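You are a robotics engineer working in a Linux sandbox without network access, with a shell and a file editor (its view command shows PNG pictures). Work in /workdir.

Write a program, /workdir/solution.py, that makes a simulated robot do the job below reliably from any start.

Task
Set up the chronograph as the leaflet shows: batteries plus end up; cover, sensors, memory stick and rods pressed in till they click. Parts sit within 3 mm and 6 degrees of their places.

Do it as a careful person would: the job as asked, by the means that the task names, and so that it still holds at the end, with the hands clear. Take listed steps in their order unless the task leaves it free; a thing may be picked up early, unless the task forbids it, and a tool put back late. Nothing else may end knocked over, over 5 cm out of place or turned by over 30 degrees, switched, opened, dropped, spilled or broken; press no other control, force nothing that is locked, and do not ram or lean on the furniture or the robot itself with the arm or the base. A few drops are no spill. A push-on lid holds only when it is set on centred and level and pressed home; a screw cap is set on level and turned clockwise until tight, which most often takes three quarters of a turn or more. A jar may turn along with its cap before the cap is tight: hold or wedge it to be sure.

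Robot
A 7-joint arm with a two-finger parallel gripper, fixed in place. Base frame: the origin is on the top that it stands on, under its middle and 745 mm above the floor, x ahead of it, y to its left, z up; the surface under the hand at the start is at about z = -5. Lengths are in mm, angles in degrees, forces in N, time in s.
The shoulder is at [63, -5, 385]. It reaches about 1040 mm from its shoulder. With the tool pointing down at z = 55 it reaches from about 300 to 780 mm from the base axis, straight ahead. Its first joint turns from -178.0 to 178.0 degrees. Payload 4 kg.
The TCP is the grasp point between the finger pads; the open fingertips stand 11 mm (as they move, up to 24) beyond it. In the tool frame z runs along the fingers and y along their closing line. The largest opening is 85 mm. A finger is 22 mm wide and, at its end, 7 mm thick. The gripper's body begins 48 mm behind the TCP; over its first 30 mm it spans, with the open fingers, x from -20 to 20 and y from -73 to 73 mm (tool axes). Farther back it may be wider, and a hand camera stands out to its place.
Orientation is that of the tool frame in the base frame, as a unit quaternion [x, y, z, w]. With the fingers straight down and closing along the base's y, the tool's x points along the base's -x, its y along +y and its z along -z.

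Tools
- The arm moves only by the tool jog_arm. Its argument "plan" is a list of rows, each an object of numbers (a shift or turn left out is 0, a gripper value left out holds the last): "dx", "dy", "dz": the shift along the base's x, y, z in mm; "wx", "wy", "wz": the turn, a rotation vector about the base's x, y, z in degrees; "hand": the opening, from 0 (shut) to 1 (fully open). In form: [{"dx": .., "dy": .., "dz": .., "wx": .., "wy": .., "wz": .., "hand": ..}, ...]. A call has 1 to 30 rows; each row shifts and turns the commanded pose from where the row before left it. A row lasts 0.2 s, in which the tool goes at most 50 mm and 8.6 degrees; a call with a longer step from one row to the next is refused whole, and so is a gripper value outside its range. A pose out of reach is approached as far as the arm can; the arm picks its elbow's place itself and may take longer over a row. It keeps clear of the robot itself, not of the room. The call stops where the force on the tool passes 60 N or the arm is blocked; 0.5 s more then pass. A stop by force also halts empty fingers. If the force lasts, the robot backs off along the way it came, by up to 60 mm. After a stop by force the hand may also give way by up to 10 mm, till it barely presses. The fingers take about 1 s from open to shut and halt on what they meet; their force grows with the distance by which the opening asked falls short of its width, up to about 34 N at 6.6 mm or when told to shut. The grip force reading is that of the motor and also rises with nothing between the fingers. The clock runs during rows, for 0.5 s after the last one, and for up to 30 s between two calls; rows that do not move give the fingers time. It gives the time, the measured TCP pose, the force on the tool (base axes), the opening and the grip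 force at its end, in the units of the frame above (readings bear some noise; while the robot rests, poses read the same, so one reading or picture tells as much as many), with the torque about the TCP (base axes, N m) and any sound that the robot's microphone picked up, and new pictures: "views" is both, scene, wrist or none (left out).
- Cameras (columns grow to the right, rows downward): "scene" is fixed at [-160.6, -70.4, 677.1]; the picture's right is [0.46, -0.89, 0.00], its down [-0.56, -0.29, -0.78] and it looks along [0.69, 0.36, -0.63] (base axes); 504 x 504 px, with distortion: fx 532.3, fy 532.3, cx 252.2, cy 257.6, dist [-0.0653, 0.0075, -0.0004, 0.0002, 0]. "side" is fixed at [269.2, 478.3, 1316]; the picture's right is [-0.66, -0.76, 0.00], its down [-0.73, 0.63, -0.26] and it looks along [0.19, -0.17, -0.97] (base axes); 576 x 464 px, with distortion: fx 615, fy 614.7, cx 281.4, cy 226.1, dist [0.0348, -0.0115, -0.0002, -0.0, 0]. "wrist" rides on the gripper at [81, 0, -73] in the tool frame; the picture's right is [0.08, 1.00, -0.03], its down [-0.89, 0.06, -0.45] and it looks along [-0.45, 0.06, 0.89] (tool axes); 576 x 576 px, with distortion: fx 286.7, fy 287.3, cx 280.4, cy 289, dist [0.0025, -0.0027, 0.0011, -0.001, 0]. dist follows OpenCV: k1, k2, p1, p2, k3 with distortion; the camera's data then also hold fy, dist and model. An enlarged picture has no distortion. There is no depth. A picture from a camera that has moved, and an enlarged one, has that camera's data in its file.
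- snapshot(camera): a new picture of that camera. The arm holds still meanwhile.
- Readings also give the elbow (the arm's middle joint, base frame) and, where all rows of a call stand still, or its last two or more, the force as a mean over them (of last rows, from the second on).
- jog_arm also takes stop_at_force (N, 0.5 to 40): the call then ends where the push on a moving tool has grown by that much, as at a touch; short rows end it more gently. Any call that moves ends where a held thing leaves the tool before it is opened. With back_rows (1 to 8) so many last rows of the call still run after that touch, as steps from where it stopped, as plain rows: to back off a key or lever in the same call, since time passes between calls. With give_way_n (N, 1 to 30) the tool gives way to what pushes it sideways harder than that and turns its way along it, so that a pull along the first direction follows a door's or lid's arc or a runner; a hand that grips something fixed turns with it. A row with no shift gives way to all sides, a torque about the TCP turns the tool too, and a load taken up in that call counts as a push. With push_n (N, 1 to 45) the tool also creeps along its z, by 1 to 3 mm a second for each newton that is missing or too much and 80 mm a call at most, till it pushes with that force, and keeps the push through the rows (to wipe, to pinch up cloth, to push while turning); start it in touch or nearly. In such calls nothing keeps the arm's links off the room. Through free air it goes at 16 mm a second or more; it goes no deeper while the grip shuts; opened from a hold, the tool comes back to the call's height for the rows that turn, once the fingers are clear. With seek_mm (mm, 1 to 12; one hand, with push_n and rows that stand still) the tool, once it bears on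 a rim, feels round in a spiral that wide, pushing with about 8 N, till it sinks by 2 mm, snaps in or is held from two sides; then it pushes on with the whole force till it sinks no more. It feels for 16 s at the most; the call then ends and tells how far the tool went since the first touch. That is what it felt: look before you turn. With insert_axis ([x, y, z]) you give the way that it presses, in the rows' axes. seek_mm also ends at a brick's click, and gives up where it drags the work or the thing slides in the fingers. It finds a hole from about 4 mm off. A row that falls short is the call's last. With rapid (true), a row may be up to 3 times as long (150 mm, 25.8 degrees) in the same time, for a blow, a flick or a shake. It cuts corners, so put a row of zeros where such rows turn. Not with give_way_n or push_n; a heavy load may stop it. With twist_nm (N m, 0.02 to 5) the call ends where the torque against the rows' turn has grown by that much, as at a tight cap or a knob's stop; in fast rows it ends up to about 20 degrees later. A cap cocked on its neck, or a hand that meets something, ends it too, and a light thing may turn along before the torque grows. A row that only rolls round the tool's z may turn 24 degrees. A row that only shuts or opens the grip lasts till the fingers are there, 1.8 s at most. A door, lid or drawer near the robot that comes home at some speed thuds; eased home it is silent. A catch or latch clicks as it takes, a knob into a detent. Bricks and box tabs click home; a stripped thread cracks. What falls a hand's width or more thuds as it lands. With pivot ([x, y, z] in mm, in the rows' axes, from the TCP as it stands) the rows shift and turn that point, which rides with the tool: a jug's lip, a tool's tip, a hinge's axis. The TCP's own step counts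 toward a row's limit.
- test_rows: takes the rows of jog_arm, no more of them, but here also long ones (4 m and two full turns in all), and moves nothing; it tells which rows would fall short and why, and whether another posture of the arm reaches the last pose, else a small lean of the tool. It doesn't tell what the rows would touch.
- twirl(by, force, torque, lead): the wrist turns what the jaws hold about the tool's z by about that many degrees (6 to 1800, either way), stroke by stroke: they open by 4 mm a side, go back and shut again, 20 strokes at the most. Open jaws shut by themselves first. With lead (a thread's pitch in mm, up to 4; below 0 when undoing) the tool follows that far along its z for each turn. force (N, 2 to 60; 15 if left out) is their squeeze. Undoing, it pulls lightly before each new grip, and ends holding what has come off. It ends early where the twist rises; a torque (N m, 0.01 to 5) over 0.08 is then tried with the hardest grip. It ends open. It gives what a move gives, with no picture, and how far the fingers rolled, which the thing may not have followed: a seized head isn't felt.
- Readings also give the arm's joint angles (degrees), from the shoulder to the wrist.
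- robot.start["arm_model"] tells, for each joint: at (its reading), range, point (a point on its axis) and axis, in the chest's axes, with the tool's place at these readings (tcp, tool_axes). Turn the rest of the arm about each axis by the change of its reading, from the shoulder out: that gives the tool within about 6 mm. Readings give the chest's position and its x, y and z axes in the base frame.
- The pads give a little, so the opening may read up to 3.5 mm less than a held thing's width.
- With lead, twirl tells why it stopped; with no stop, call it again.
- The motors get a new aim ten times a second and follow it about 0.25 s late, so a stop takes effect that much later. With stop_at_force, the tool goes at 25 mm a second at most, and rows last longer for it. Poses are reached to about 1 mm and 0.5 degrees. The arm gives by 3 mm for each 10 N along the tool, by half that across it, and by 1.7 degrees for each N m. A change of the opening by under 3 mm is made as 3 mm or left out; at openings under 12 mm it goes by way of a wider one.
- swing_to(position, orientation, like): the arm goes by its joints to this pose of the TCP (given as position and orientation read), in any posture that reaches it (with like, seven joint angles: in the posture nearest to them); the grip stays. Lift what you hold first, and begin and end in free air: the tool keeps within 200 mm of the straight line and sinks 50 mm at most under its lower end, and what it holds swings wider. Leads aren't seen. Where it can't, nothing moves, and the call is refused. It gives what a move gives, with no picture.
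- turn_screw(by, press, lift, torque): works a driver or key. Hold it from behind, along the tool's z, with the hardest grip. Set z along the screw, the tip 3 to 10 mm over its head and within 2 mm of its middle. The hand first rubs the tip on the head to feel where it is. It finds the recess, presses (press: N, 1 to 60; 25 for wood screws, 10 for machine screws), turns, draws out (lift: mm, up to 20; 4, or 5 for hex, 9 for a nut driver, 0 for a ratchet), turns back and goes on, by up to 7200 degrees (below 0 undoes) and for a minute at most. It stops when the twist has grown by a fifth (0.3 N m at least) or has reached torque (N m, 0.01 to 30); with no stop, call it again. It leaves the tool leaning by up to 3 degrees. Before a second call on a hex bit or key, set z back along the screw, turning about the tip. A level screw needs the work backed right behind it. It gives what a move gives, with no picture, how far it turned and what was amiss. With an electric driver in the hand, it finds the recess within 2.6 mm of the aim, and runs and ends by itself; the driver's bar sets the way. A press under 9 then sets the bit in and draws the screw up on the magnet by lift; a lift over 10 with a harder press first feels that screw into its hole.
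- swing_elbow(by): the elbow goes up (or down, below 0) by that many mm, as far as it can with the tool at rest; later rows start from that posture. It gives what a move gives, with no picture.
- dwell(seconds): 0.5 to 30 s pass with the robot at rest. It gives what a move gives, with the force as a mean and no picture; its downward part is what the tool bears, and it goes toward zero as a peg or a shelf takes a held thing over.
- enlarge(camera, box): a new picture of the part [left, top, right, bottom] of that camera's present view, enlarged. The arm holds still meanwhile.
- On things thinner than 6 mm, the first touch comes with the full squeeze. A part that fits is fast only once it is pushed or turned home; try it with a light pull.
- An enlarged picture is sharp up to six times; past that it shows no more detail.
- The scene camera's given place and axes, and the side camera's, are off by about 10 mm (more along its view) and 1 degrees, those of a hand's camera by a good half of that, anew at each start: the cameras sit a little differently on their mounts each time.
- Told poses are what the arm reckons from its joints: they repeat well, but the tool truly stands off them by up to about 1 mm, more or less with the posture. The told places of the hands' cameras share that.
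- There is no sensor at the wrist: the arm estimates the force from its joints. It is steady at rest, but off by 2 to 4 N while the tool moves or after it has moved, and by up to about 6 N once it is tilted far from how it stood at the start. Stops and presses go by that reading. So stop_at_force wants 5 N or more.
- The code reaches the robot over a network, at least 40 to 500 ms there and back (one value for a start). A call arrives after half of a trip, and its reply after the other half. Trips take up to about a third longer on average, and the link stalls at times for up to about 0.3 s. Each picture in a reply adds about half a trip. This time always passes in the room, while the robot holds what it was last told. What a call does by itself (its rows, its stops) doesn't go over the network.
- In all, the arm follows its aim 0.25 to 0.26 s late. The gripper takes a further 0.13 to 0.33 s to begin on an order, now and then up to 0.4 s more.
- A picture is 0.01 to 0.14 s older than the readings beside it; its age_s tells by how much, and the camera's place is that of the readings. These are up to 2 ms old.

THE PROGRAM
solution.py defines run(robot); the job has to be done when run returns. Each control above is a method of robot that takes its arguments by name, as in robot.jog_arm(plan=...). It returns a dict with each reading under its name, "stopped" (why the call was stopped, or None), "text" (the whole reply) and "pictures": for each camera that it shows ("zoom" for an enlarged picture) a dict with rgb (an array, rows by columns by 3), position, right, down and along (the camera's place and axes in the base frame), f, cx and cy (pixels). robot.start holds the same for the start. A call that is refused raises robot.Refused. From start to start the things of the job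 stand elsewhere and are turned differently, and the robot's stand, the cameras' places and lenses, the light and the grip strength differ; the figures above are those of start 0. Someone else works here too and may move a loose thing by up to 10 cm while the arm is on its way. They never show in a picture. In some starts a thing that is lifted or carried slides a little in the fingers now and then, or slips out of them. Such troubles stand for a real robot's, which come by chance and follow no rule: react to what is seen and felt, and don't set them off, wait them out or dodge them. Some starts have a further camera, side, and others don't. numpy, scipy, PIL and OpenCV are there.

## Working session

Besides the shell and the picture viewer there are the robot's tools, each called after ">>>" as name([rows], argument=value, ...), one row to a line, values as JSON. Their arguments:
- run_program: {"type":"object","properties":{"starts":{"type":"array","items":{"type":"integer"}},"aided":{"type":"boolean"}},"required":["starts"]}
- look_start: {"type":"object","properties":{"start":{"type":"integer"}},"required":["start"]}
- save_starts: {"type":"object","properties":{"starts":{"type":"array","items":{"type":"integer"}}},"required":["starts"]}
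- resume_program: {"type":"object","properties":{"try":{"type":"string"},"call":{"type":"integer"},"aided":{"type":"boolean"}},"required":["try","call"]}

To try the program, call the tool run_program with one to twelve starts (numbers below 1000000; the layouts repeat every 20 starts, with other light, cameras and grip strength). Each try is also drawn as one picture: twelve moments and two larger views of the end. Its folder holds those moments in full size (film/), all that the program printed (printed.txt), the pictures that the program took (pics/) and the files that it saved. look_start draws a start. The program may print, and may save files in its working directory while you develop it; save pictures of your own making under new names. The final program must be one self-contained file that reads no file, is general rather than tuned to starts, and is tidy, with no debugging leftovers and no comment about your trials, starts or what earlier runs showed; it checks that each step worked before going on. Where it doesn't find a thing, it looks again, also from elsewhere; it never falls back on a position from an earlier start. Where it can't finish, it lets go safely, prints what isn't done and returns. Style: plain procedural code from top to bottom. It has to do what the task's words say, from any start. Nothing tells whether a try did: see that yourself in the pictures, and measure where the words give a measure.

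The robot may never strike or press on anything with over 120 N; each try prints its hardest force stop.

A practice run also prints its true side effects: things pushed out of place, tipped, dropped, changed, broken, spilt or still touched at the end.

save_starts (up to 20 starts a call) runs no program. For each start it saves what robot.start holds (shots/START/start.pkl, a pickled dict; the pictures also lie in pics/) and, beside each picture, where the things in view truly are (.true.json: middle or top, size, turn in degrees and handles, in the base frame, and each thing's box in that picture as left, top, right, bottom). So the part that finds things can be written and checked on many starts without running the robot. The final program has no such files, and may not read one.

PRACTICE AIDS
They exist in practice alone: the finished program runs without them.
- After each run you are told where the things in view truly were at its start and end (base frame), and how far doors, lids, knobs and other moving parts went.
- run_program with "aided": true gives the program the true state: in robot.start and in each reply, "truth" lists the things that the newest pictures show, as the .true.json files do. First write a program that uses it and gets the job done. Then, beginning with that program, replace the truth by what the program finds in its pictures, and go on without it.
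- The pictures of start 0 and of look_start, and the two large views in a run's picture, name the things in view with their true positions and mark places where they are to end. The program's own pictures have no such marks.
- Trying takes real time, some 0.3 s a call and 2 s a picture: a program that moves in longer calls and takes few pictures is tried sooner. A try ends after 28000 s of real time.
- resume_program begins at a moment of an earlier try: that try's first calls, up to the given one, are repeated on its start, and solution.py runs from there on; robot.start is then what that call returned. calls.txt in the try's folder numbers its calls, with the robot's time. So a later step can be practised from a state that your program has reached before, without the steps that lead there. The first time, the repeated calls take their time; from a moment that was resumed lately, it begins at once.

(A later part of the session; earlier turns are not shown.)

View /tmp/m.jpg

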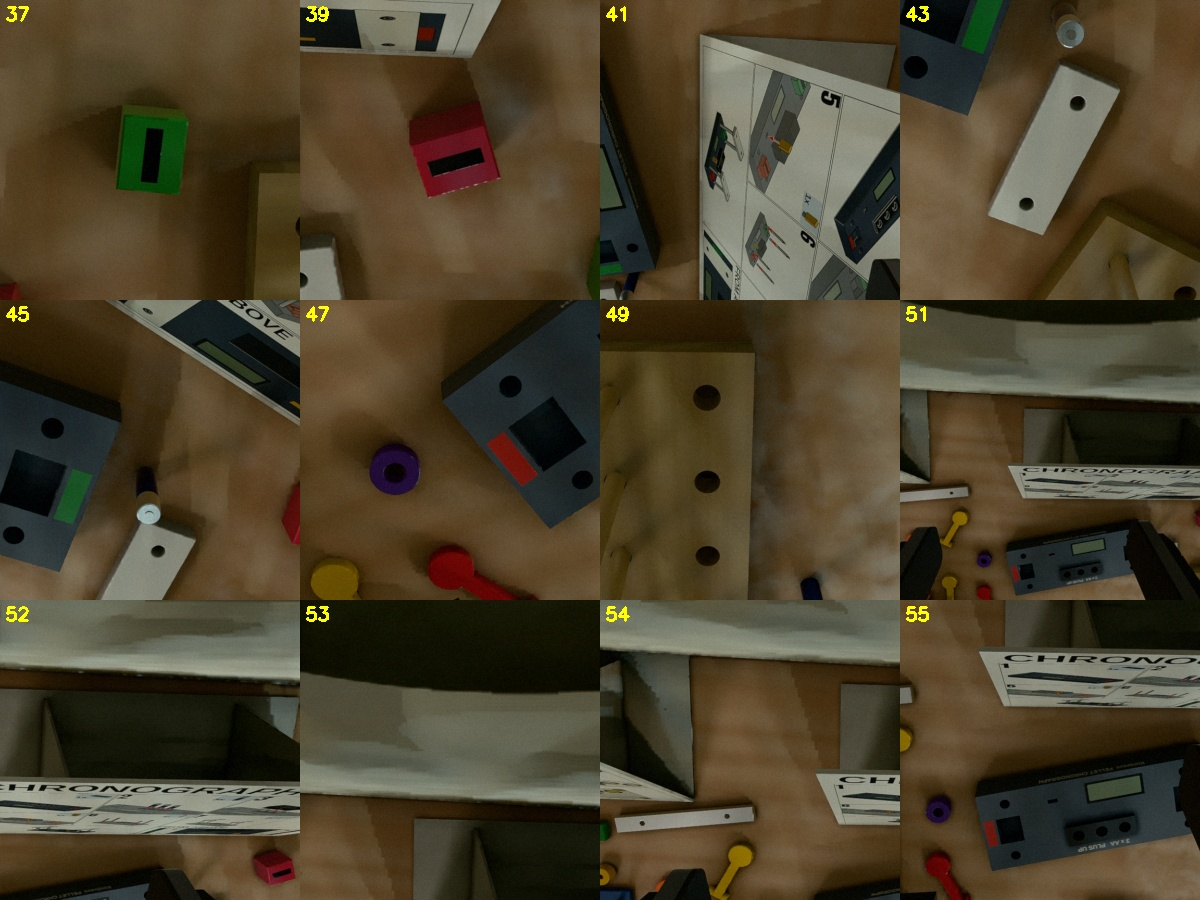

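```bash
cd /workdir && wc -l src/*.py && cat src/d_find.py
```

```text
  181 src/a_core.py
  292 src/b_arm.py
  322 src/c_fit.py
  369 src/d_find.py
  165 src/e_work.py
  386 src/f_job.py
 1715 total
# ---------------------------------------------------------------- finding things

RED, GREEN, BLUE, YELLOW = (1, -1, 0), (-0.8, 1, -0.2), (-1, 0, 1), (0.8, 0.7, -1)
DARK, LIGHT = (-0.7, -0.3, 0), (0.3, 0.7, 0)
PATCHES = {  # what catches the eye on a thing: its colour, radius and place, and how sure that place is
    "base": [(RED, 9, (140, 0, 18), 16), (GREEN, 9, (-140, 0, 18), 16), (LIGHT, 14, (-25, -32, 18), 24)],
    "leaflet": [(DARK, 40, (96.8, -103.6, 1), 35)],
    "block": [(YELLOW, 9, (27.5, -82.5, 29), 10), (DARK, 7, (27.5, 27.5, 12), 8)],
    "screen": [(DARK, 4.5, (0, 38, 7), 6)], "cover": [(DARK, 28, (0, 0, 0), 28)],
    "green sensor": [(GREEN, 19, (0, 0, 0), 12)], "red sensor": [(RED, 19, (0, 0, 0), 12)],
    "battery": [(BLUE, 8, (0, 0, -8), 8)], "stick": [(YELLOW, 9, (0, 0, 6), 10)], "rod": [(DARK, 5, (0, 0, 63), 8)],
}
LEAST_TINT = {"green sensor": 0.45, "red sensor": 0.5, "battery": 0.25, "stick": 0.3, "cover": -0.3, "rod": 0.3}
FALLS = {  # the turns by which parts fall over, but for those that can lie on every face
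    "battery": [("y", 90)], "screen": [("y", 90)], "rod": [("y", 90), ("y", 72), ("y", 108)],
}
SURE = 0.32  # the merit from which on a close look proves a find
LIKELY = 0.25  # the same for looks from several sides
FAIR = 0.2  # the merit that bears out a thing where it is expected


def patches(picture, colour, radius):
    """The pixels at which round patches of that colour stand out most, each with its contrast."""
    eye = camera(picture)
    shrink = max(1.0, radius * picture["f"] * -eye[2, 2] / (eye[2, 3] - job["table"]) / 4)
    small = cv2.resize(picture["tone"] @ np.float32(colour), None, None, 1 / shrink, 1 / shrink, cv2.INTER_AREA)
    small = cv2.GaussianBlur(small, (0, 0), 1.6)
    ring = [np.pad(small, 9, "edge")[9 + int(v):, 9 + int(u):][:len(small), :small.shape[1]]
            for u, v in circle(0, 0, 0, 17, 12)[:, :2]]
    contrast = cv2.GaussianBlur(small - np.sort(ring, axis=0)[8], (0, 0), 1.2)
    rows, columns = np.nonzero((contrast == cv2.dilate(contrast, np.ones((9, 9)))) & (contrast > 0.1))
    found = [(contrast[v, u], (np.array([u, v]) + 0.5) * shrink - 0.5) for v, u in zip(rows, columns)]
    return sorted(found, key=lambda patch: -patch[0])[:40]


def rests(kind, fallen):
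    """The poses in which a thing can rest on the level z = 0, but for its turn about z."""
    turns = [turn("x", 60 if kind == "leaflet" else 0)]
    if fallen:
        turns += [turn(axis, angle) for axis, angle in FALLS.get(kind, (("y", 90), ("x", 90), ("x", 180)))]
    return [shift(z=-foot(kind, rest)) @ rest for rest in turns]


def level_at(point):
    """The height of what a thing dropped there comes to lie on."""
    for thing in known():
        half = size_of(thing["kind"]) / 2
        within = np.all(np.abs(apply(np.linalg.inv(thing["pose"]), point)[0, :2]) < half[:2])
        if within and thing["kind"] in ("base", "block"):
            return thing["pose"][2, 3] + half[2]
    return job["table"]


def leads(pictures, kind, patch, fallen):
    """Where such a patch shows, the most striking first, each with the pose that puts the patch at the origin."""
    colour, radius, place, span = patch
    seen = [(contrast, pixel, picture) for picture in pictures for contrast, pixel in patches(picture, colour, radius)]
    seen.sort(key=lambda one: -one[0] / (150 + outside(at_height(one[2], one[1], job["table"]))))
    found = []
    for rest in rests(kind, fallen):
        anchor, kept = apply(scaled(kind, rest), place)[0], []
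        for _, pixel, picture in seen:
            level = level_at(at_height(picture, pixel, job["table"] + 30 + anchor[2])) if fallen else job["table"]
            point = at_height(picture, pixel, level + anchor[2])
            twins = [other["told"] for other, at, _ in kept if length(at - point) < span + 6]
            fresh = len(twins) < 2 and all(length(gap(twin, picture["told"])) > 20 for twin in twins)
            if fresh and length(point[:2]) < 1100 and in_view(picture, point[None])[0]:
                kept.append((picture, point, shift(*-anchor) @ rest))
                if len(kept) > 6 + len(pictures):
                    break
        found += kept
    return found


def examine(picture, thing, poses, span, slack=(8, 8, 0, 0, 0, 8)):
    """The best fit near these poses, and its merit: about 0.5 where the thing is there."""
    tries = sorted((slide(picture, thing, pose, span) for pose in poses), key=lambda one: -one[0])
    spans = [width for width in (9, 6, 4) if width < span / 2] + [3, 2, 1.2, 0.8]
    fits = [refine([picture], thing, pose, slack, spans) for _, pose in tries[:2]]
    merits = [share * slide(picture, thing, pose, 0.7)[0] for pose, share in fits]
    return max(merits), fits[np.argmax(merits)][0]


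def colour_suits(picture, thing, pose):
    """Whether a thing shows more of its colour than the whole picture does; a fallen rod's pin, than its shaft."""
    kind = thing["kind"]
    if kind not in LEAST_TINT or kind == "rod" and pose[2, 2] > 0.9:
        return True
    (colour, _, place, _), pose = PATCHES[kind][0], scaled(kind, pose)
    facing = min(SIZE[kind]) / 2 * unit(apply(np.linalg.inv(pose), camera(picture)[:3, 3])[0, :2])

    def tint(heights):
        points = apply(pose, [(*facing, z) for z in heights])
        points = points[in_view(picture, points, thing)]
        return np.median(sample(picture["tone"], project(picture, points)) @ colour) if len(points) else np.nan

    if kind == "rod":
        return tint(range(60, 70, 2)) - tint(range(-68, 50, 8)) > LEAST_TINT[kind]
    return tint(place[2] + np.arange(-14, 7, 4)) - np.median(picture["tone"][::8, ::8] @ colour) > LEAST_TINT[kind]


def sightings(pictures, thing, fallen=False, height_slack=0):
    """Poses at which the pictures may show a thing, as (merit, pose, picture), the best first."""
    kind, found = thing["kind"], []
    for patch in PATCHES[kind]:
        for picture, point, rest in leads(pictures, kind, patch, fallen):
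            across = length((np.abs(rest[:3, :3]) @ size_of(kind))[:2])
            count = 1 if kind in ROUND and rest[2, 2] > 0.9 else int(np.clip(across / 2, 25, 75))
            poses = shift(*point) @ turn("z", np.arange(count) * 360 / count) @ rest
            merit, pose = examine(picture, thing, poses, patch[3], (8, 8, height_slack, 0, 0, 8))
            if merit > 0.08 and colour_suits(picture, thing, pose) and vacant(thing, pose):
                found.append((merit, pose, picture))
    return sorted(found, key=lambda one: -one[0] / (500 + outside(one[1][:3, 3])))


def apart(kind, pose, others):
    """Whether a pose is too far from all the others to be that of the same thing."""
    return all(length(gap(pose, other)[:3]) > (10 if kind in ROUND else 20) for other in others)


def vacant(thing, pose):
    """Whether a thing can be at a pose: none of its like is there, and if it has fallen over, nothing solid."""
    kind, others = thing["kind"], [other for other in known() if other is not thing]
    if kind in STEPS and pose[2, 2] < 0.8:
        core = apply(pose, part_balls(kind)[:, :3])
        if any(off_box(core, other["pose"], size_of(other["kind"])).min() < 3 for other in others):
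            return False
    return apart(kind, pose, [other["pose"] for other in others if other["kind"] == kind])


def candidates(pictures, thing, fallen=False, height_slack=0):
    """The best sighting at each place."""
    kept = []
    for merit, pose, picture in sightings(pictures, thing, fallen, height_slack):
        if apart(thing["kind"], pose, [one[1] for one in kept]):
            kept.append((merit, pose, picture))
    #D log('candidates', thing['kind'], len(pictures), [(round(m, 2), p[:3, 3].round().astype(int).tolist()) for m, p, _ in kept[:4]])
    return kept


def right_way_up(pictures, cover, pose):
    """The cover's outline is the same either way up; its open side is the one that shows far darker than the rest."""
    pose, shades = max((pose, pose @ turn("x", 180)), key=lambda one: one[2, 2]), {}
    for angle in (0, 90, 180, 270):
        face = pose @ turn("x", angle)
        points = apply(scaled("cover", face), [(x, 0, 16) for x in (-20, 0, 20)])
        seen = [sample(picture["rgb"], project(picture, points)).mean() for picture in pictures
                if unit(camera(picture)[:3, 3] - points[1]) @ face[:3, 2] > 0.15
                and in_view(picture, points, cover).all()]
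        if seen:
            shades[angle] = np.mean(seen)
    unseen = 0.22 * max(shades.values(), default=0)
    return pose @ turn("x", 180 * (shades.get(0, unseen) < shades.get(180, unseen)))


def lie_of(pictures, part, guess):
    """The merit and the pose of a part that pictures from several sides show, be it standing, lying or leaning."""
    kind, fits = part["kind"], [(0.0, 0.0, part["pose"])]
    guesses = [(pose, picture) for _, pose, picture in sightings(pictures, part, fallen=True)[:10]]
    for pose, picture in guesses + [(guess, picture) for picture in pictures[:1]]:
        ray = camera(picture)[:3, 3] - pose[:3, 3]
        ray = ray / ray[2]
        raised = [shift(*ray * (job["table"] + z - foot(kind, pose))) @ pose for z in range(0, 75, 5)]
        free = max(raised, key=lambda one: sum(slide(picture, part, one, 3)[0] for picture in pictures))
        flat = shift(*ray * (level_at(free[:3, 3]) - foot(kind, free))) @ free
        for start, slack, odds in ((flat, (4, 4, 0, 0, 0, 4), 1.0), (free, (5, 5, 5, 20, 20, 8), 0.88)):
            fitted = refine(pictures, part, start, slack, (7, 5, 4, 3, 2, 2))[0]
            merit = np.mean([examine(picture, part, [fitted], 1.5, (1, 1, 0, 0, 0, 1))[0] for picture in pictures])
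            detail = sum(len(outline(kind, apply(np.linalg.inv(fitted), camera(picture)[:3, 3])[0]))
                         for picture in pictures)
            if vacant(part, fitted) and any(colour_suits(picture, part, fitted) for picture in pictures):
                fits.append((odds * merit * detail ** 0.4, merit, fitted))
    _, merit, pose = max(fits, key=lambda one: one[0])
    #D DBG['fits'] = fits
    if kind == "cover":
        pose = right_way_up(pictures, part, pose)
    #D log('lie_of', kind, round(merit, 2), pose[:3, 3], 'up', pose[2, :3], 'foot', round(foot(kind, pose) - job['table'], 1))
    return merit, pose


# ---------------------------------------------------------------- looking about

def survey(again=False):
    """Pictures of the whole table from high above; again, from other places than at first."""
    places = [(-80, 320), (-48, 380), (-16, 430), (16, 430), (48, 430), (80, 400)]
    if again:
        places = [(-100, 290), (-64, 270), (-32, 340), (0, 430), (32, 330), (64, 430)]
    pictures = []
    for azimuth, out in places[::1 if job["joints"][0] < 10 else -1]:
        if go_to_one((shift(*SHOULDER[:2]) @ turn("z", azimuth) @ shift(out, 0, 440) @ downward(90, 26))[None]):
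            width = job["lens"]["rgb"].shape[1]
            pictures += [take(width * np.array([left, 0.12, left + 0.5, 0.62])) for left in (0, 0.25, 0.5)]
    return pictures


def look_at(point, radius, earlier=()):
    """A list with one picture of a place, from where it shows well and otherwise than in the earlier pictures."""
    heading, tilt, distance = grid(np.arange(0, 360, 30), (-15, 0, 12), (370, 480, 620))
    poses = viewing(point, heading, tilt, distance)
    eyes, lowest = (poses @ job["mount"])[:, :3, 3], apply(poses, moving_balls()[:, :3])[..., 2].min(-1)
    cost = np.where(lowest > job["table"] + 215, distance / 250 + np.abs(tilt) / 30, np.inf)
    for spot in point + np.vstack([circle(0, 0, 0, 0.7 * radius, 6)[:, :3], np.zeros(3)]):
        cost += 0.8 * ~unhidden(eyes, spot[None])
    for picture in earlier:
        cost += 6 * np.maximum(0, 1 - length(unit(eyes - point) - unit(camera(picture)[:3, 3] - point)) / 0.9) ** 2
    return [zoom(point, radius)] if go_to_one(poses, cost) else []


def look_round(point, radius):
    """Pictures of the ground round a point, from three sides."""
    wide, close = [], []
    for _ in range(3):
        for picture in look_at(point, radius, wide):
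            wide.append(picture)
            close += [zoom(point + spot, 0.6 * radius) for spot in circle(0, 0, 0, 1.1 * radius, 4)[:, :3]]
    return close


def pin_down(part, pose):
    """Looks from three sides at where a part may be, and notes how it lies. Tells whether it shows there."""
    for _ in range(2):
        point, pictures = pose[:3, 3], []
        for _ in range(3):
            pictures += look_at(point, length(size_of(part["kind"])) / 2 + 40, pictures)
        merit, pose = lie_of(pictures, part, pose)
        if merit < 0.15 or length(pose[:3, 3] - point) < 20:
            break
    if merit > LIKELY:
        put(part, pose)
        claim(part["kind"], pose)
        part["depth"] = 30.0 * (level_at(pose[:3, 3]) > job["table"])
    return merit > LIKELY


def search(pictures, thing):
    """Finds an upright thing that the pictures hint at, if a closer look bears that out. Tells whether it did."""
    kind = thing["kind"]
    for hint, pose, _ in candidates(pictures, thing)[:3]:
        if hint > SURE:
            claim(kind, pose)
        close = []
        for _ in range(int(hint > 0.1) + int(hint > FAIR)):
            close += look_at(pose[:3, 3], length(size_of(kind)) / 2 + 35, close)
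            for merit, found, _ in candidates(close[-1:], thing)[:1]:
                if merit > SURE:
                    put(thing, found)
                    claim(kind, found)
                    return True
    return False


def search_about(point, thing):
    """Looks for a thing round a point, then all over the table. A part may have fallen over."""
    reach = length(size_of(thing["kind"])) / 2
    for look in (lambda: look_at(point, reach + 130), lambda: look_round(point, 280), lambda: survey(True), survey):
        if thing["kind"] not in STEPS:
            found = search(look(), thing)
        else:
            found = any(pin_down(thing, pose) for _, pose, _ in candidates(look(), thing, fallen=True)[:3])
        if found:
            return True
    return False


def find_unscaled(pictures, thing, scale):
    """Finds a thing of unknown scale, which follows from its standing on the table."""
    for merit, pose, picture in candidates(pictures, thing, height_slack=25)[:1]:
        if merit > FAIR:
            eye = camera(picture)[:3, 3]
            factor = (eye[2] - job["table"]) / (eye[2] - pose[2, 3] + rests(thing["kind"], False)[0][2, 3])
            job[scale] *= factor
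            put(thing, shift(*(factor - 1) * (pose[:3, 3] - eye)) @ pose)
            return True
    return False


def views_of_base(base):
    """Close pictures of the base with the hand turned and tilted in many ways."""
    pictures, top = [], apply(scaled("base", base["pose"]), [0, 0, 18])[0]
    for heading, tilt, distance in ((130, 8, 290), (60, 20, 300), (0, 0, 290), (-60, 35, 310), (-130, 8, 290)):
        aside, lean, back = grid((0, -20, 20), (0, -10, 10, -20), (0, 50, 100))
        poses = viewing(top, bearing(top - SHOULDER) + heading + aside, tilt + lean, distance + back)
        if go_to_one(poses, np.abs(aside) / 20 + np.abs(lean) / 10 + back / 50):
            pictures.append(zoom(top, 185))
    return pictures


def calibrate(base, pictures, felt=None):
    """Finds the camera's true place on the hand, the kit's scale and the table's height from views of the base.

    felt is the height of the base's top, where that is known by touch.
    """
    seen = []
    for picture in pictures:
        pose = slide(picture, base, slide(picture, base, base["pose"], 30)[1], 10)[1]
        pose, share = refine([picture], base, pose, (10, 10, 25, 2, 2, 3), (8, 6, 4, 3, 2, 1.2, 0.8))
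        edges = seen_edges(picture, base, np.linalg.inv(camera(picture)) @ scaled("base", pose))
        if share > 0.6 and len(edges["points"]) > 0.45 * edges["total"]:
            seen.append((picture, edges))
    if len(seen) < 5:
        return False
    slack = np.array([5, 5, 12, 0.7, 0.7, 0.7, 15, 15, 15, 0, 0, 3, 0.05])

    def misses(numbers):
        x, rows = numbers * slack, [numbers]
        pose = scaled("base", moved(base["pose"], x[6:12])) @ stretch(1 + x[12])
        rows.append([0 if felt is None else 10 * (apply(pose, [0, 0, 18])[0, 2] - felt)])
        for picture, edges in seen:
            view = np.linalg.inv(camera(picture) @ nudge(x)) @ pose
            miss = pixels(picture, apply(view, edges["points"])) - edges["places"]
            rows.append(0.2 * (miss / edges["density"][:, None]).ravel())
        return np.concatenate(rows)

    best = least_squares(misses, np.zeros(len(slack))).x * slack
    job["camera fix"] = job["camera fix"] @ nudge(best)
    job["scale"] *= 1 + best[12]
    base["pose"] = moved(base["pose"], best[6:12])
    job["table"] = base["pose"][2, 3] - size_of("base")[2] / 2
    return True


def settle_heights(base, pictures):
    """Feels the height of the base's top, and corrects the camera and all heights by it."""
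    spot, table = apply(scaled("base", base["pose"]), [74, 5, 18])[0], job["table"]
    tool, _ = touch(spot, base)
    if tool is not None:
        felt = spot[2] + above(tool)
        glide(shift(z=50) @ tool, 10)
        calibrate(base, pictures, felt)
        #D log('felt', felt - spot[2], job['table'] - table)
        for thing in job["things"]:
            if thing is not base:
                thing["pose"] = shift(z=job["table"] - table) @ thing["pose"]


def take_stock():
    """Finds the base, the leaflet and the parts. Gives what is missing, if anything."""
    base, leaflet, pictures = new_thing("base"), new_thing("leaflet"), []
    job["base"] = base
    for again in (False, True):
        pictures += survey(again)
        base["lost"] = leaflet["lost"] = True
        found = [find_unscaled(pictures, base, "scale"), find_unscaled(pictures, leaflet, "leaflet scale")]
        base_views = pictures + views_of_base(base) if all(found) else []
        if calibrate(base, base_views):
            break
    else:
        return "leaflet" if leaflet["lost"] else "base"
    leaflet["lost"] = True
    find_unscaled(pictures, leaflet, "leaflet scale")
    for thing in (base, leaflet):
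        thing["lost"] = False
        claim(thing["kind"], thing["pose"])
    middle = base["pose"][:3, 3]
    for kind in ["green sensor", "red sensor", "block", "screen", "screen", "cover"] + ["battery"] * 3:
        thing = new_thing(kind)
        for inside, x, y, depth in IN_BLOCK if kind == "block" else ():
            place = np.array([x, y, 12 - depth + SIZE[inside][2] / 2]) * job["scale"]
            new_thing(inside, shift(*place), thing, depth * job["scale"])
        if not search(pictures, thing):
            pictures += look_round(middle, 300)
            if not search(pictures, thing) and not search_about(base["pose"][:3, 3], thing):
                return kind
        if kind == "block":
            middle = thing["pose"][:3, 3]
    settle_heights(base, base_views)
    return None
```

```bash
cd /workdir && cat src/a_core.py src/c_fit.py
```

```text
"""Sets up the chronograph: batteries, cover, sensors, memory stick, rods, light screens.

Poses are 4x4 matrices in the base frame (mm, degrees). A thing's frame lies at its middle.
The kit's measures are nominal ones; its true scale is measured on the chronograph base.
"""
from itertools import islice

import cv2
import numpy as np
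from scipy.optimize import least_squares
from scipy.spatial import ConvexHull
from scipy.spatial.transform import Rotation

# ---------------------------------------------------------------- the kit and the robot

SIZE = {
    "base": (300, 110, 36), "block": (110, 220, 24), "leaflet": (404, 294, 2),
    "battery": (14, 14, 50), "cover": (97, 35, 31), "green sensor": (30, 36, 30),
    "red sensor": (30, 36, 30), "stick": (18, 9, 46), "rod": (12, 12, 146), "screen": (40, 112, 14),
}
# For each part, in the leaflet's order: its seats on the base; the height over the table of its foot when seated,
# of the rim that it enters and of what it passes over; the height of the fingertips on it; whether it clicks.
STEPS = {
    "battery": {"seats": [(-30, 22), (0, 22), (30, 22)], "foot": 12, "rim": 41, "over": 41, "hold": 34, "clicks": 0},
    "cover": {"seats": [(0, 22)], "foot": 36, "rim": 41, "over": 62, "hold": 10, "clicks": 1},
    "green sensor": {"seats": [(-115, 0)], "foot": 23, "rim": 36, "over": 36, "hold": 17, "clicks": 1},
    "red sensor": {"seats": [(115, 0)], "foot": 23, "rim": 36, "over": 36, "hold": 17, "clicks": 1},
    "stick": {"seats": [(55, -30)], "foot": 24, "rim": 36, "over": 36, "hold": 24, "clicks": 1},
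    "rod": {"seats": [(x, y) for x in (-115, 115) for y in (-38, 38)],
            "foot": 12, "rim": 36, "over": 36, "hold": 96, "clicks": 1},
    "screen": {"seats": [(-115, 0), (115, 0)], "foot": 141.5, "rim": 157, "over": 158, "hold": 2, "clicks": 0},
}
# What stands in the parts block: x, y, and how deep.
IN_BLOCK = [("stick", 27.5, -82.5, 12)] + [("rod", -27.5, y, 20) for y in (-82.5, -27.5, 27.5, 82.5)]
ROUND = ("battery", "rod")

SHOULDER = np.array([60.0, 0.0, 384.7])
UPPER_ARM, FOREARM, HAND = 420.8, 314.4, 309.5
JOINT_LOW = np.array([-168, -40, -168, 14, -165, -112, -162])
JOINT_HIGH = np.array([168, 120, 168, 142, 165, 112, 162])
STIFFNESS = 2.6  # of the arm along the tool, N per mm; twice that across it
POLE, POLE_HEAD = np.array([-45.0, 170.0]), np.array([-12.0, 130.0, 800.0])
STAND = [  # middle and size of the robot's plate, foot and column
    ((15, 43.5, 88), (210, 345, 28)), ((0, 0, 38), (226, 130, 76)), ((0, 0, 38), (130, 226, 76)),
    ((0, 0, 38), (185, 185, 76)), ((60, 0, 270), (96, 96, 340)),
]

job = {}  # what is known right now: the robot, its last readings, the camera, the things


# ---------------------------------------------------------------- poses

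def shift(x=0.0, y=0.0, z=0.0):
    """A shift; arrays of lengths give an array of poses."""
    pose = np.tile(np.eye(4), np.shape(x + y + z) + (1, 1))
    pose[..., 0, 3], pose[..., 1, 3], pose[..., 2, 3] = x, y, z
    return pose


def turn(axis, degrees):
    """A turn about x, y or z; an array of angles gives an array of poses."""
    angle = np.radians(degrees)
    i, j = {"x": (1, 2), "y": (2, 0), "z": (0, 1)}[axis]
    pose = np.tile(np.eye(4), np.shape(angle) + (1, 1))
    pose[..., i, i] = pose[..., j, j] = np.cos(angle)
    pose[..., j, i] = np.sin(angle)
    pose[..., i, j] = -np.sin(angle)
    return pose


def nudge(six):
    """The pose made of a shift and a rotation vector."""
    pose = shift(*six[:3])
    pose[:3, :3] = cv2.Rodrigues(np.radians(np.asarray(six[3:6], float)))[0]
    return pose


def gap(a, b):
    """The shift and the rotation vector, in base axes, that lead from pose a to pose b."""
    rotation = Rotation.from_matrix(b[:3, :3] @ a[:3, :3].T)
    return np.r_[b[:3, 3] - a[:3, 3], rotation.as_rotvec(degrees=True)]


def moved(pose, six):
    """The pose shifted, and turned about its own origin, in base axes."""
    return shift(*pose[:3, 3]) @ nudge(six) @ shift(*-pose[:3, 3]) @ pose


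def apply(pose, points):
    return np.asarray(points) @ np.swapaxes(pose[..., :3, :3], -1, -2) + pose[..., None, :3, 3]


def length(vectors):
    return np.linalg.norm(vectors, axis=-1)


def unit(vectors):
    return vectors / np.maximum(length(vectors), 1e-9)[..., None]


def sin(degrees):
    return np.sin(np.radians(degrees))


def cos(degrees):
    return np.cos(np.radians(degrees))


def bearing(vector):
    return np.degrees(np.arctan2(vector[..., 1], vector[..., 0]))


def off_box(points, pose, size):
    """How far points lie outside a box; below 0 inside it."""
    beyond = np.abs((points - pose[:3, 3]) @ pose[:3, :3]) - size / 2
    return length(np.maximum(beyond, 0)) + np.minimum(beyond.max(-1), 0)


def downward(heading, tilt=0.0):
    """The tool pointing down, its camera toward heading, its fingers swung that way by tilt."""
    return turn("z", heading) @ turn("x", 180) @ turn("y", tilt)


def size_of(kind):
    return np.array(SIZE[kind], float) * job["leaflet scale" if kind == "leaflet" else "scale"]


def corners(kind):
    return grid((-0.5, 0.5), (-0.5, 0.5), (-0.5, 0.5)).T * size_of(kind)


def foot(kind, pose):
    """The height of a thing's lowest point."""
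    rise, size = np.abs(pose[2, :3]), size_of(kind)
    return pose[2, 3] - (np.r_[length(rise[:2]), 0, rise[2]] if kind in ROUND else rise) @ size / 2


def new_thing(kind, pose=None, on=None, depth=0.0):
    """Lists a thing. on is what it stands in, depth how deep; it is lost while its place isn't known."""
    thing = {"kind": kind, "pose": shift() if pose is None else pose, "on": on, "depth": depth, "lost": pose is None}
    job["things"].append(thing)
    return thing


def known():
    """The things that rest at known places."""
    return [thing for thing in job["things"] if not (thing["on"] or thing)["lost"] and thing is not job["held"]]


def is_loose(thing):
    """Whether a thing is a part that isn't in its seat yet."""
    return thing["kind"] in STEPS and thing["on"] is not job["base"]


def riders(thing):
    return [other for other in job["things"] if other["on"] is thing and other is not job["held"]]


def put(thing, pose):
    """Notes a thing's new pose; what stands on it goes along."""
    for rider in riders(thing):
        rider["pose"] = pose @ np.linalg.inv(thing["pose"]) @ rider["pose"]
    thing.update(pose=pose, lost=False)


def claim(kind, pose):
    """Widens the work area, the part of the table that the kit takes up, by a thing."""
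    job["ground"] += list(apply(pose, corners(kind) * [1, kind != "leaflet", 1])[:, :2])
    job["area"] = ConvexHull(job["ground"]).equations


def outside(points):
    """How far points lie outside the work area."""
    return np.maximum(0, (points[..., :2] @ job["area"][:, :2].T + job["area"][:, 2]).max(-1))


def grid(*choices):
    """Every combination of the choices, as one array for each."""
    return np.reshape(np.meshgrid(*choices), (len(choices), -1))


# ---------------------------------------------------------------- pictures

def told_camera(picture):
    pose = shift(*picture["position"])
    pose[:3, :3] = np.c_[picture["right"], picture["down"], picture["along"]]
    return pose


def camera(picture):
    return picture["told"] @ job["camera fix"]


def pixels(picture, points):
    """Where points given in the camera's frame fall in the picture."""
    depth = np.maximum(points[..., 2:], 1.0)
    return picture["f"] * points[..., :2] / depth + [picture["cx"], picture["cy"]]


def project(picture, points):
    return pixels(picture, apply(np.linalg.inv(camera(picture)), points))


def at_height(picture, pixel, z):
    """The point at height z that is seen at this pixel."""
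    pose = camera(picture)
    ray = pose[:3, :3] @ [pixel[0] - picture["cx"], pixel[1] - picture["cy"], picture["f"]]
    return pose[:3, 3] + ray * (z - pose[2, 3]) / min(ray[2], -1e-6)


def take(box):
    """An enlarged picture of this box of the hand camera's view."""
    picture = dict(job["robot"].enlarge(camera="wrist", box=[int(v) for v in box])["pictures"]["zoom"])
    job["tool"] = told_camera(picture) @ np.linalg.inv(job["mount"])
    job["pictures"] += 1
    picture.update(told=told_camera(picture), hand=hand_boxes(), number=job["pictures"],
                   tone=np.log(picture["rgb"].astype(np.float32) + 14))
    return picture


def zoom(point, radius):
    """A picture of what lies within radius of the point."""
    lens = job["lens"]
    height, width = lens["rgb"].shape[:2]
    seen = apply(np.linalg.inv(job["tool"] @ job["mount"] @ job["camera fix"]), point)[0]
    half = lens["f"] * radius * length(seen) / max(seen[2], 1.0) ** 2
    half = int(np.clip(half, width / 12, min(width, height) / 2))
    u, v = np.clip(pixels(lens, seen), half, [width - half, height - half]).astype(int)
    return take([u - half, v - half, u + half, v + half])


def sample(image, places):
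    flat = places.reshape(-1, places.shape[-2], 2).astype(np.float32)
    values = cv2.remap(image, flat, None, cv2.INTER_LINEAR)
    return values.reshape(places.shape[:-1] + image.shape[2:])


def slopes(picture, blur, places, normals):
    """The colour steps across and along the given edge normals, at these places."""
    blur = 1.5 ** max(0, round(np.log(max(blur, 1.0)) / np.log(1.5)))
    key, kept = (picture["number"], blur), job["slopes"]
    if key not in kept:
        if len(kept) > 24:
            del kept[next(iter(kept))]
        smooth = cv2.GaussianBlur(picture["tone"], (0, 0), blur)
        kept[key] = [cv2.Sobel(smooth, -1, *order, scale=blur / 3.2) for order in ((1, 0), (0, 1))]
    right, down = (sample(image, places) for image in kept[key])
    x, y = normals[..., :1].astype(np.float32), normals[..., 1:].astype(np.float32)
    return right * x + down * y, down * x - right * y


def hand_boxes():
    """The fingers, the palm and the held part as boxes that hide things from the camera."""
    tool, half, tip = job["tool"], job["opening"] / 2, fingertip(job["opening"])
    boxes = [(tool @ shift(z=-100), np.array([40, 75, 52]), None)]
    for side in (-1, 1):
        boxes.append((tool @ shift(0, side * (half + 5), tip - 19), np.array([12.5, 6.5, 20.5]), None))
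        boxes.append((tool @ shift(0, side * (half + 18), tip - 58), np.array([20, 20, 24]), None))
    if job["held"]:
        boxes.append((tool @ job["in hand"], size_of(job["held"]["kind"]) / 2 + 1.5, job["held"]))
    return boxes


def sight_clear(eyes, points, boxes):
    """Which lines from the eyes to the points pass by all the boxes."""
    frames, half = np.linalg.inv([box[0] for box in boxes]), np.array([box[1] for box in boxes])[:, None]
    start = apply(frames, eyes)
    way = apply(frames, points) - start + 1e-9
    low, high = (-half - start) / way, (half - start) / way
    enter, leave = np.minimum(low, high).max(-1), np.maximum(low, high).min(-1)
    return np.all((enter > leave) | (leave < 0) | (enter > 1 - 1.0 / length(way)), axis=0)


def unhidden(eyes, points, own=None, boxes=()):
    """Which points have nothing known between them and the eye, but for the thing own and its riders."""
    boxes = list(boxes) + [(shift(*middle), np.array(size) / 2, None) for middle, size in STAND]
    boxes += [(thing["pose"], size_of(thing["kind"]) / 2, thing["on"]) for thing in known() if thing is not own]
    return sight_clear(eyes, points, [box for box in boxes if own is None or box[2] is not own])


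def in_view(picture, points, own=None):
    places = project(picture, points)
    inside = np.all((places > 3) & (places < np.array(picture["rgb"].shape[1::-1]) - 4), axis=-1)
    return inside & unhidden(camera(picture)[None, :3, 3], points, own, picture["hand"])


# ---------------------------------------------------------------- the edges that a thing shows
# An edge point is a row: place (3), direction (3), and +1 or -1 where a mark is darker or
# lighter than what surrounds it, else 0.

def line(start, end, count, shade=0):
    start, end = np.array(start, float), np.array(end, float)
    steps = ((np.arange(count) + 0.75) / (count + 0.5))[:, None]
    return np.c_[start + steps * (end - start), np.tile(np.r_[unit(end - start), shade], (count, 1))]


def circle(x, y, z, diameter, count, shade=0):
    angle = np.arange(count) * 360 / count
    c, s, one = cos(angle), sin(angle), np.ones(count)
    return np.c_[x + diameter / 2 * c, y + diameter / 2 * s, z * one, -s, c, 0 * one, shade * one]


def rectangle(x, y, z, long, wide, step, shade=0):
    corners = np.array([[-1, -1, 0], [1, -1, 0], [1, 1, 0], [-1, 1, 0], [-1, -1, 0]])
    corners = corners * [long / 2, wide / 2, 0] + [x, y, z]
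    return np.vstack([line(a, b, max(3, int(length(b - a) / step)), shade) for a, b in zip(corners, corners[1:])])


def box_outline(size, rounding, eye, step, z=0.0):
    """The silhouette of a box with rounded edges whose middle lies at height z."""
    half, axes, middle, rows = np.array(size) / 2, np.eye(3), np.array([0, 0, z]), [np.zeros((0, 7))]
    eye = eye - middle
    for k, i, j in ((0, 1, 2), (1, 2, 0), (2, 0, 1)):
        for a, b in ((1, 1), (1, -1), (-1, 1), (-1, -1)):
            if (a * eye[i] > half[i]) != (b * eye[j] > half[j]):
                core = a * (half[i] - rounding) * axes[i] + b * (half[j] - rounding) * axes[j]
                out = unit((eye - core)[j] * axes[i] - (eye - core)[i] * axes[j])
                edge = middle + core + rounding * out * np.sign(a * out[i] + b * out[j])
                reach = (half[k] - rounding) * axes[k]
                squeeze = np.sqrt(max(0.0, 1 - unit(eye - core)[k] ** 2))
                rows.append(line(edge - reach, edge + reach, int(size[k] * squeeze / step)))
    return np.vstack(rows)


def round_outline(diameter, low, high, eye, count, rims=(True, True)):
    """The two sides of a cylinder, and what shows of its lower and upper rim."""
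    radius, away = diameter / 2, length(eye[:2])
    rows = [np.zeros((0, 7))]
    if away > 1.5 * radius:
        for side in (-1, 1):
            x, y = turn("z", bearing(eye) + side * np.degrees(np.arccos(radius / away)))[:2, 0] * radius
            rows.append(line((x, y, low), (x, y, high), int(count * min(1.0, 2 * away / length(eye)))))
    for z, faces_eye, wanted in ((low, eye[2] < low, rims[0]), (high, eye[2] > high, rims[1])):
        rim = circle(0, 0, z, diameter, 32)
        if wanted:
            rows.append(rim if faces_eye else rim[rim[:, :2] @ eye[:2] > radius * (radius + 0.04 * length(eye))])
    return np.vstack(rows)


BASE_MARKS = np.vstack(
    [circle(x, y, 18, 12.7, 20, 1) for x in (-115, 115) for y in (-38, 38)]
    + [rectangle(x, 0, 18, 30.9, 36.6, 5, 1) for x in (-115, 115)]
    + [rectangle(x, 0, 18.4, 12.2, 36.2, 5) for x in (-140, 140)]
    + [circle(x, 22, 23, 15, 20, 1) for x in (-30, 0, 30)]
    + [rectangle(-25, -32, 18.3, 67.7, 23.2, 4, -1), rectangle(55, -30, 18, 12.6, 5.1, 2, 1),
       rectangle(0, 0, 18, 299.7, 109.8, 9)])
LEAFLET_MARKS = np.vstack([rectangle(0, 0, 1, 404, 294, 16, -1), rectangle(96.8, -103.6, 1, 112, 64.4, 8, 1)])
BLOCK_MARKS = np.vstack([circle(27.5, y, 12, 15.4, 20, 1) for y in (-27.5, 27.5, 82.5)])


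def outline(kind, eye):
    """The edge points of a thing at its nominal size, seen from eye in its own frame."""
    if kind == "base":
        return BASE_MARKS
    if kind == "block":
        return np.vstack([BLOCK_MARKS, box_outline(SIZE[kind], 0, eye, 9)])
    if kind == "leaflet":
        return LEAFLET_MARKS
    if kind == "battery":
        return np.vstack([round_outline(14, -25, 8, eye, 12, (True, False)),
                          round_outline(14, 8, 23.4, eye, 3, (eye[2] > 8, True))])
    if kind == "rod" and eye[2] - 57 < 0.55 * length(eye[:2]):
        return np.vstack([round_outline(12, -72, 56, eye, 44, (False, False))[::2],
                          round_outline(10.5, -73, 57, eye, 0, (True, eye[2] < 57))[::3],
                          round_outline(8, 59, 70.5, eye, 9, (False, False)),
                          round_outline(4.5, 71, 73, eye, 0, (False, eye[2] < 73))[::3]])
    if kind == "rod":
        shaft = round_outline(12, -72, 55, eye, 12)[::2]
        behind_pin = (shaft[:, 2] > 54.9) & (shaft[:, :2] @ unit(eye[:2]) < -4) & (length(eye[:2]) > 0.1 * eye[2])
        pin = round_outline(8, 55, 71, eye, 14)
        near_rim = (pin[:, 2] > 70.9) & (pin[:, :2] @ eye[:2] > 16)
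        return np.vstack([shaft[~behind_pin], pin[~near_rim]])
    if kind == "stick":
        plug = box_outline((12, 4.5, 12), 0, eye, 1.5, z=-17)
        plug = plug[sight_clear(eye[None], plug[:, :3], [(shift(z=6), (9, 4.5, 17.5))])]
        return np.vstack([plug, box_outline((18, 9, 34), 2.0, eye, 1.5, z=6)])
    if kind == "cover":
        return box_outline(SIZE[kind], 1.0, eye, 3.5)
    if kind == "screen":
        holes = [circle(0, y, 7, 9.2, 24, 1) for y in (-38, 38) if eye[2] > 7]
        return np.vstack(holes + [box_outline(SIZE[kind], 1.0, eye, 5)])
    window = [rectangle(0, 0, 15.3, 8, 26, 2)] if unit(eye - [0, 0, 15])[2] > 0.25 else []
    return np.vstack(window + [box_outline(SIZE[kind], 1.5, eye, 3)])


# ---------------------------------------------------------------- fitting edges to pictures

def stretch(scale):
    return np.diag([scale, scale, scale, 1.0])


def scaled(kind, pose):
    return pose @ stretch(size_of(kind)[0] / SIZE[kind][0])


def seen_edges(picture, thing, view, most=1000):
    """A thing's visible edge points with their pixels, normals and pixels per mm.

    view leads from the thing's nominal frame to the camera's.
    """
    eye, inward = np.linalg.inv(view)[:3, 3], np.linalg.inv(scaled(thing["kind"], thing["pose"]))
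    edges = outline(thing["kind"], eye)
    boxes = [(inward @ scaled(one["kind"], one["pose"]), np.array(SIZE[one["kind"]]) / 2) for one in riders(thing)]
    if boxes:
        edges = edges[sight_clear(eye[None], edges[:, :3], boxes)]
    edges = edges[::1 + len(edges) // most]
    total = len(edges)
    edges = edges[in_view(picture, apply(camera(picture) @ view, edges[:, :3]), thing)]
    points = apply(view, edges[:, :3])
    places = pixels(picture, points)
    along = unit(pixels(picture, apply(view, edges[:, :3] + 0.1 * edges[:, 3:6])) - places)
    return {"points": edges[:, :3], "shade": edges[:, 6], "places": places, "total": total,
            "normals": np.c_[-along[:, 1], along[:, 0]], "density": picture["f"] / np.maximum(points[:, 2], 1.0)}


def edge_strength(picture, edges, places, blur):
    """How strongly an edge of the expected direction and shade shows at places (point, place, 2)."""
    across, along = slopes(picture, blur, places, edges["normals"][:, None])
    shade = edges["shade"][:, None]
    strength = np.where(shade == 0, length(across), shade * across.sum(-1) / np.sqrt(3))
    return np.maximum(strength - length(along), 0)


def match_edges(picture, thing, view, span):
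    """Adds to the seen edges the strongest step within span mm of each."""
    edges = seen_edges(picture, thing, view)
    if len(edges["points"]) < 4:
        return None
    density = np.median(edges["density"])
    reach = max(span * density, 2.5)
    steps = np.linspace(-reach, reach, 41)
    places = edges["places"][:, None] + steps[:, None] * edges["normals"][:, None]
    strength = edge_strength(picture, edges, places, max(reach / 7, 0.2 * density))
    best = np.argmax(strength * (1 - 0.4 * (steps / reach) ** 2), axis=1)
    peak = strength[np.arange(len(best)), best]
    near = np.abs(steps - steps[best][:, None]) <= max(reach / 4, 1.5)
    share = np.maximum(strength - 0.6 * peak[:, None], 0) * near + 1e-9
    offset = (share * steps).sum(1) / share.sum(1)
    edges["found"] = edges["places"] + offset[:, None] * edges["normals"]
    edges["weight"] = peak ** 2 / (peak ** 2 + 0.12 ** 2) * (best > 0) * (best < 40)
    edges["agrees"] = (np.abs(offset) < max(0.5 * density, 1.0)) & (peak > 0.07)
    return edges


def fit(pictures, thing, views, slack, spans):
    """Finds the numbers x for which views(x), one view a picture, lay a thing's edges on the pictures'.

    slack tells how far each number may be from 0. Gives x, the share of the visible edge points
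    that agree, and the count of those.
    """
    slack = np.array(slack, float)
    x = np.zeros(len(slack))

    def match_all(span):
        matches = [match_edges(picture, thing, view, span) for picture, view in zip(pictures, views(x * slack))]
        return [(index, match) for index, match in enumerate(matches) if match]

    def misses(numbers):
        now = views(numbers * slack)
        return np.concatenate([
            ((pixels(pictures[i], apply(now[i], m["points"])) - m["found"]) * m["normals"]).sum(1) / m["density"]
            for i, m in matches])

    for span in spans:
        matches = match_all(span)
        if not matches:
            return x * slack, 0.0, 0
        weight = np.concatenate([match["weight"] for _, match in matches])
        noise = np.concatenate([np.maximum(span / 4, 0.5 / match["density"]) for _, match in matches])
        miss = misses(x)
        slope = np.array([(misses(x + step) - miss) / 1e-3 for step in 1e-3 * np.eye(len(x))]).T
        change = np.zeros(len(x))
        for _ in range(8):
            trust = weight / (noise ** 2 + (miss + slope @ change) ** 2) / 4
            change = -np.linalg.solve((slope.T * trust) @ slope + np.eye(len(x)), (slope.T * trust) @ miss + x)
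        x = x + change
    agrees = np.concatenate([match["agrees"] for _, match in match_all(1.5)] + [[False]])
    return x * slack, agrees.mean(), int(agrees.sum())


def refine(pictures, thing, pose, slack=(5, 5, 0, 0, 0, 5), spans=(3, 2, 1.2, 0.8)):
    """Fits a thing's pose; slack is that of its shift and turn in base axes."""
    def views(x):
        return [np.linalg.inv(camera(picture)) @ scaled(thing["kind"], moved(pose, x)) for picture in pictures]

    x, share, count = fit(pictures, thing, views, slack, spans)
    return moved(pose, x), share * min(1.0, count / 20)


def slide(picture, thing, pose, span):
    """Shifts a pose on its level, by up to span mm, to where its edges show best. Gives a score too."""
    edges = seen_edges(picture, thing, np.linalg.inv(camera(picture)) @ scaled(thing["kind"], pose), most=130)
    if len(edges["points"]) < 12:
        return 0.0, pose
    steps = np.linspace(-span, span, 15) * np.median(edges["density"])
    shifts = grid(steps, steps).T
    strength = edge_strength(picture, edges, edges["places"][:, None] + shifts, 0.7 * (steps[1] - steps[0]))
    scores = (strength / (strength + 0.25)).sum(0) / (len(strength) + 0.15 * edges["total"])
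    anchor = apply(scaled(thing["kind"], pose), edges["points"]).mean(0)
    place = at_height(picture, project(picture, anchor)[0] + shifts[np.argmax(scores)], anchor[2])
    return scores.max(), shift(*place - anchor) @ pose
```

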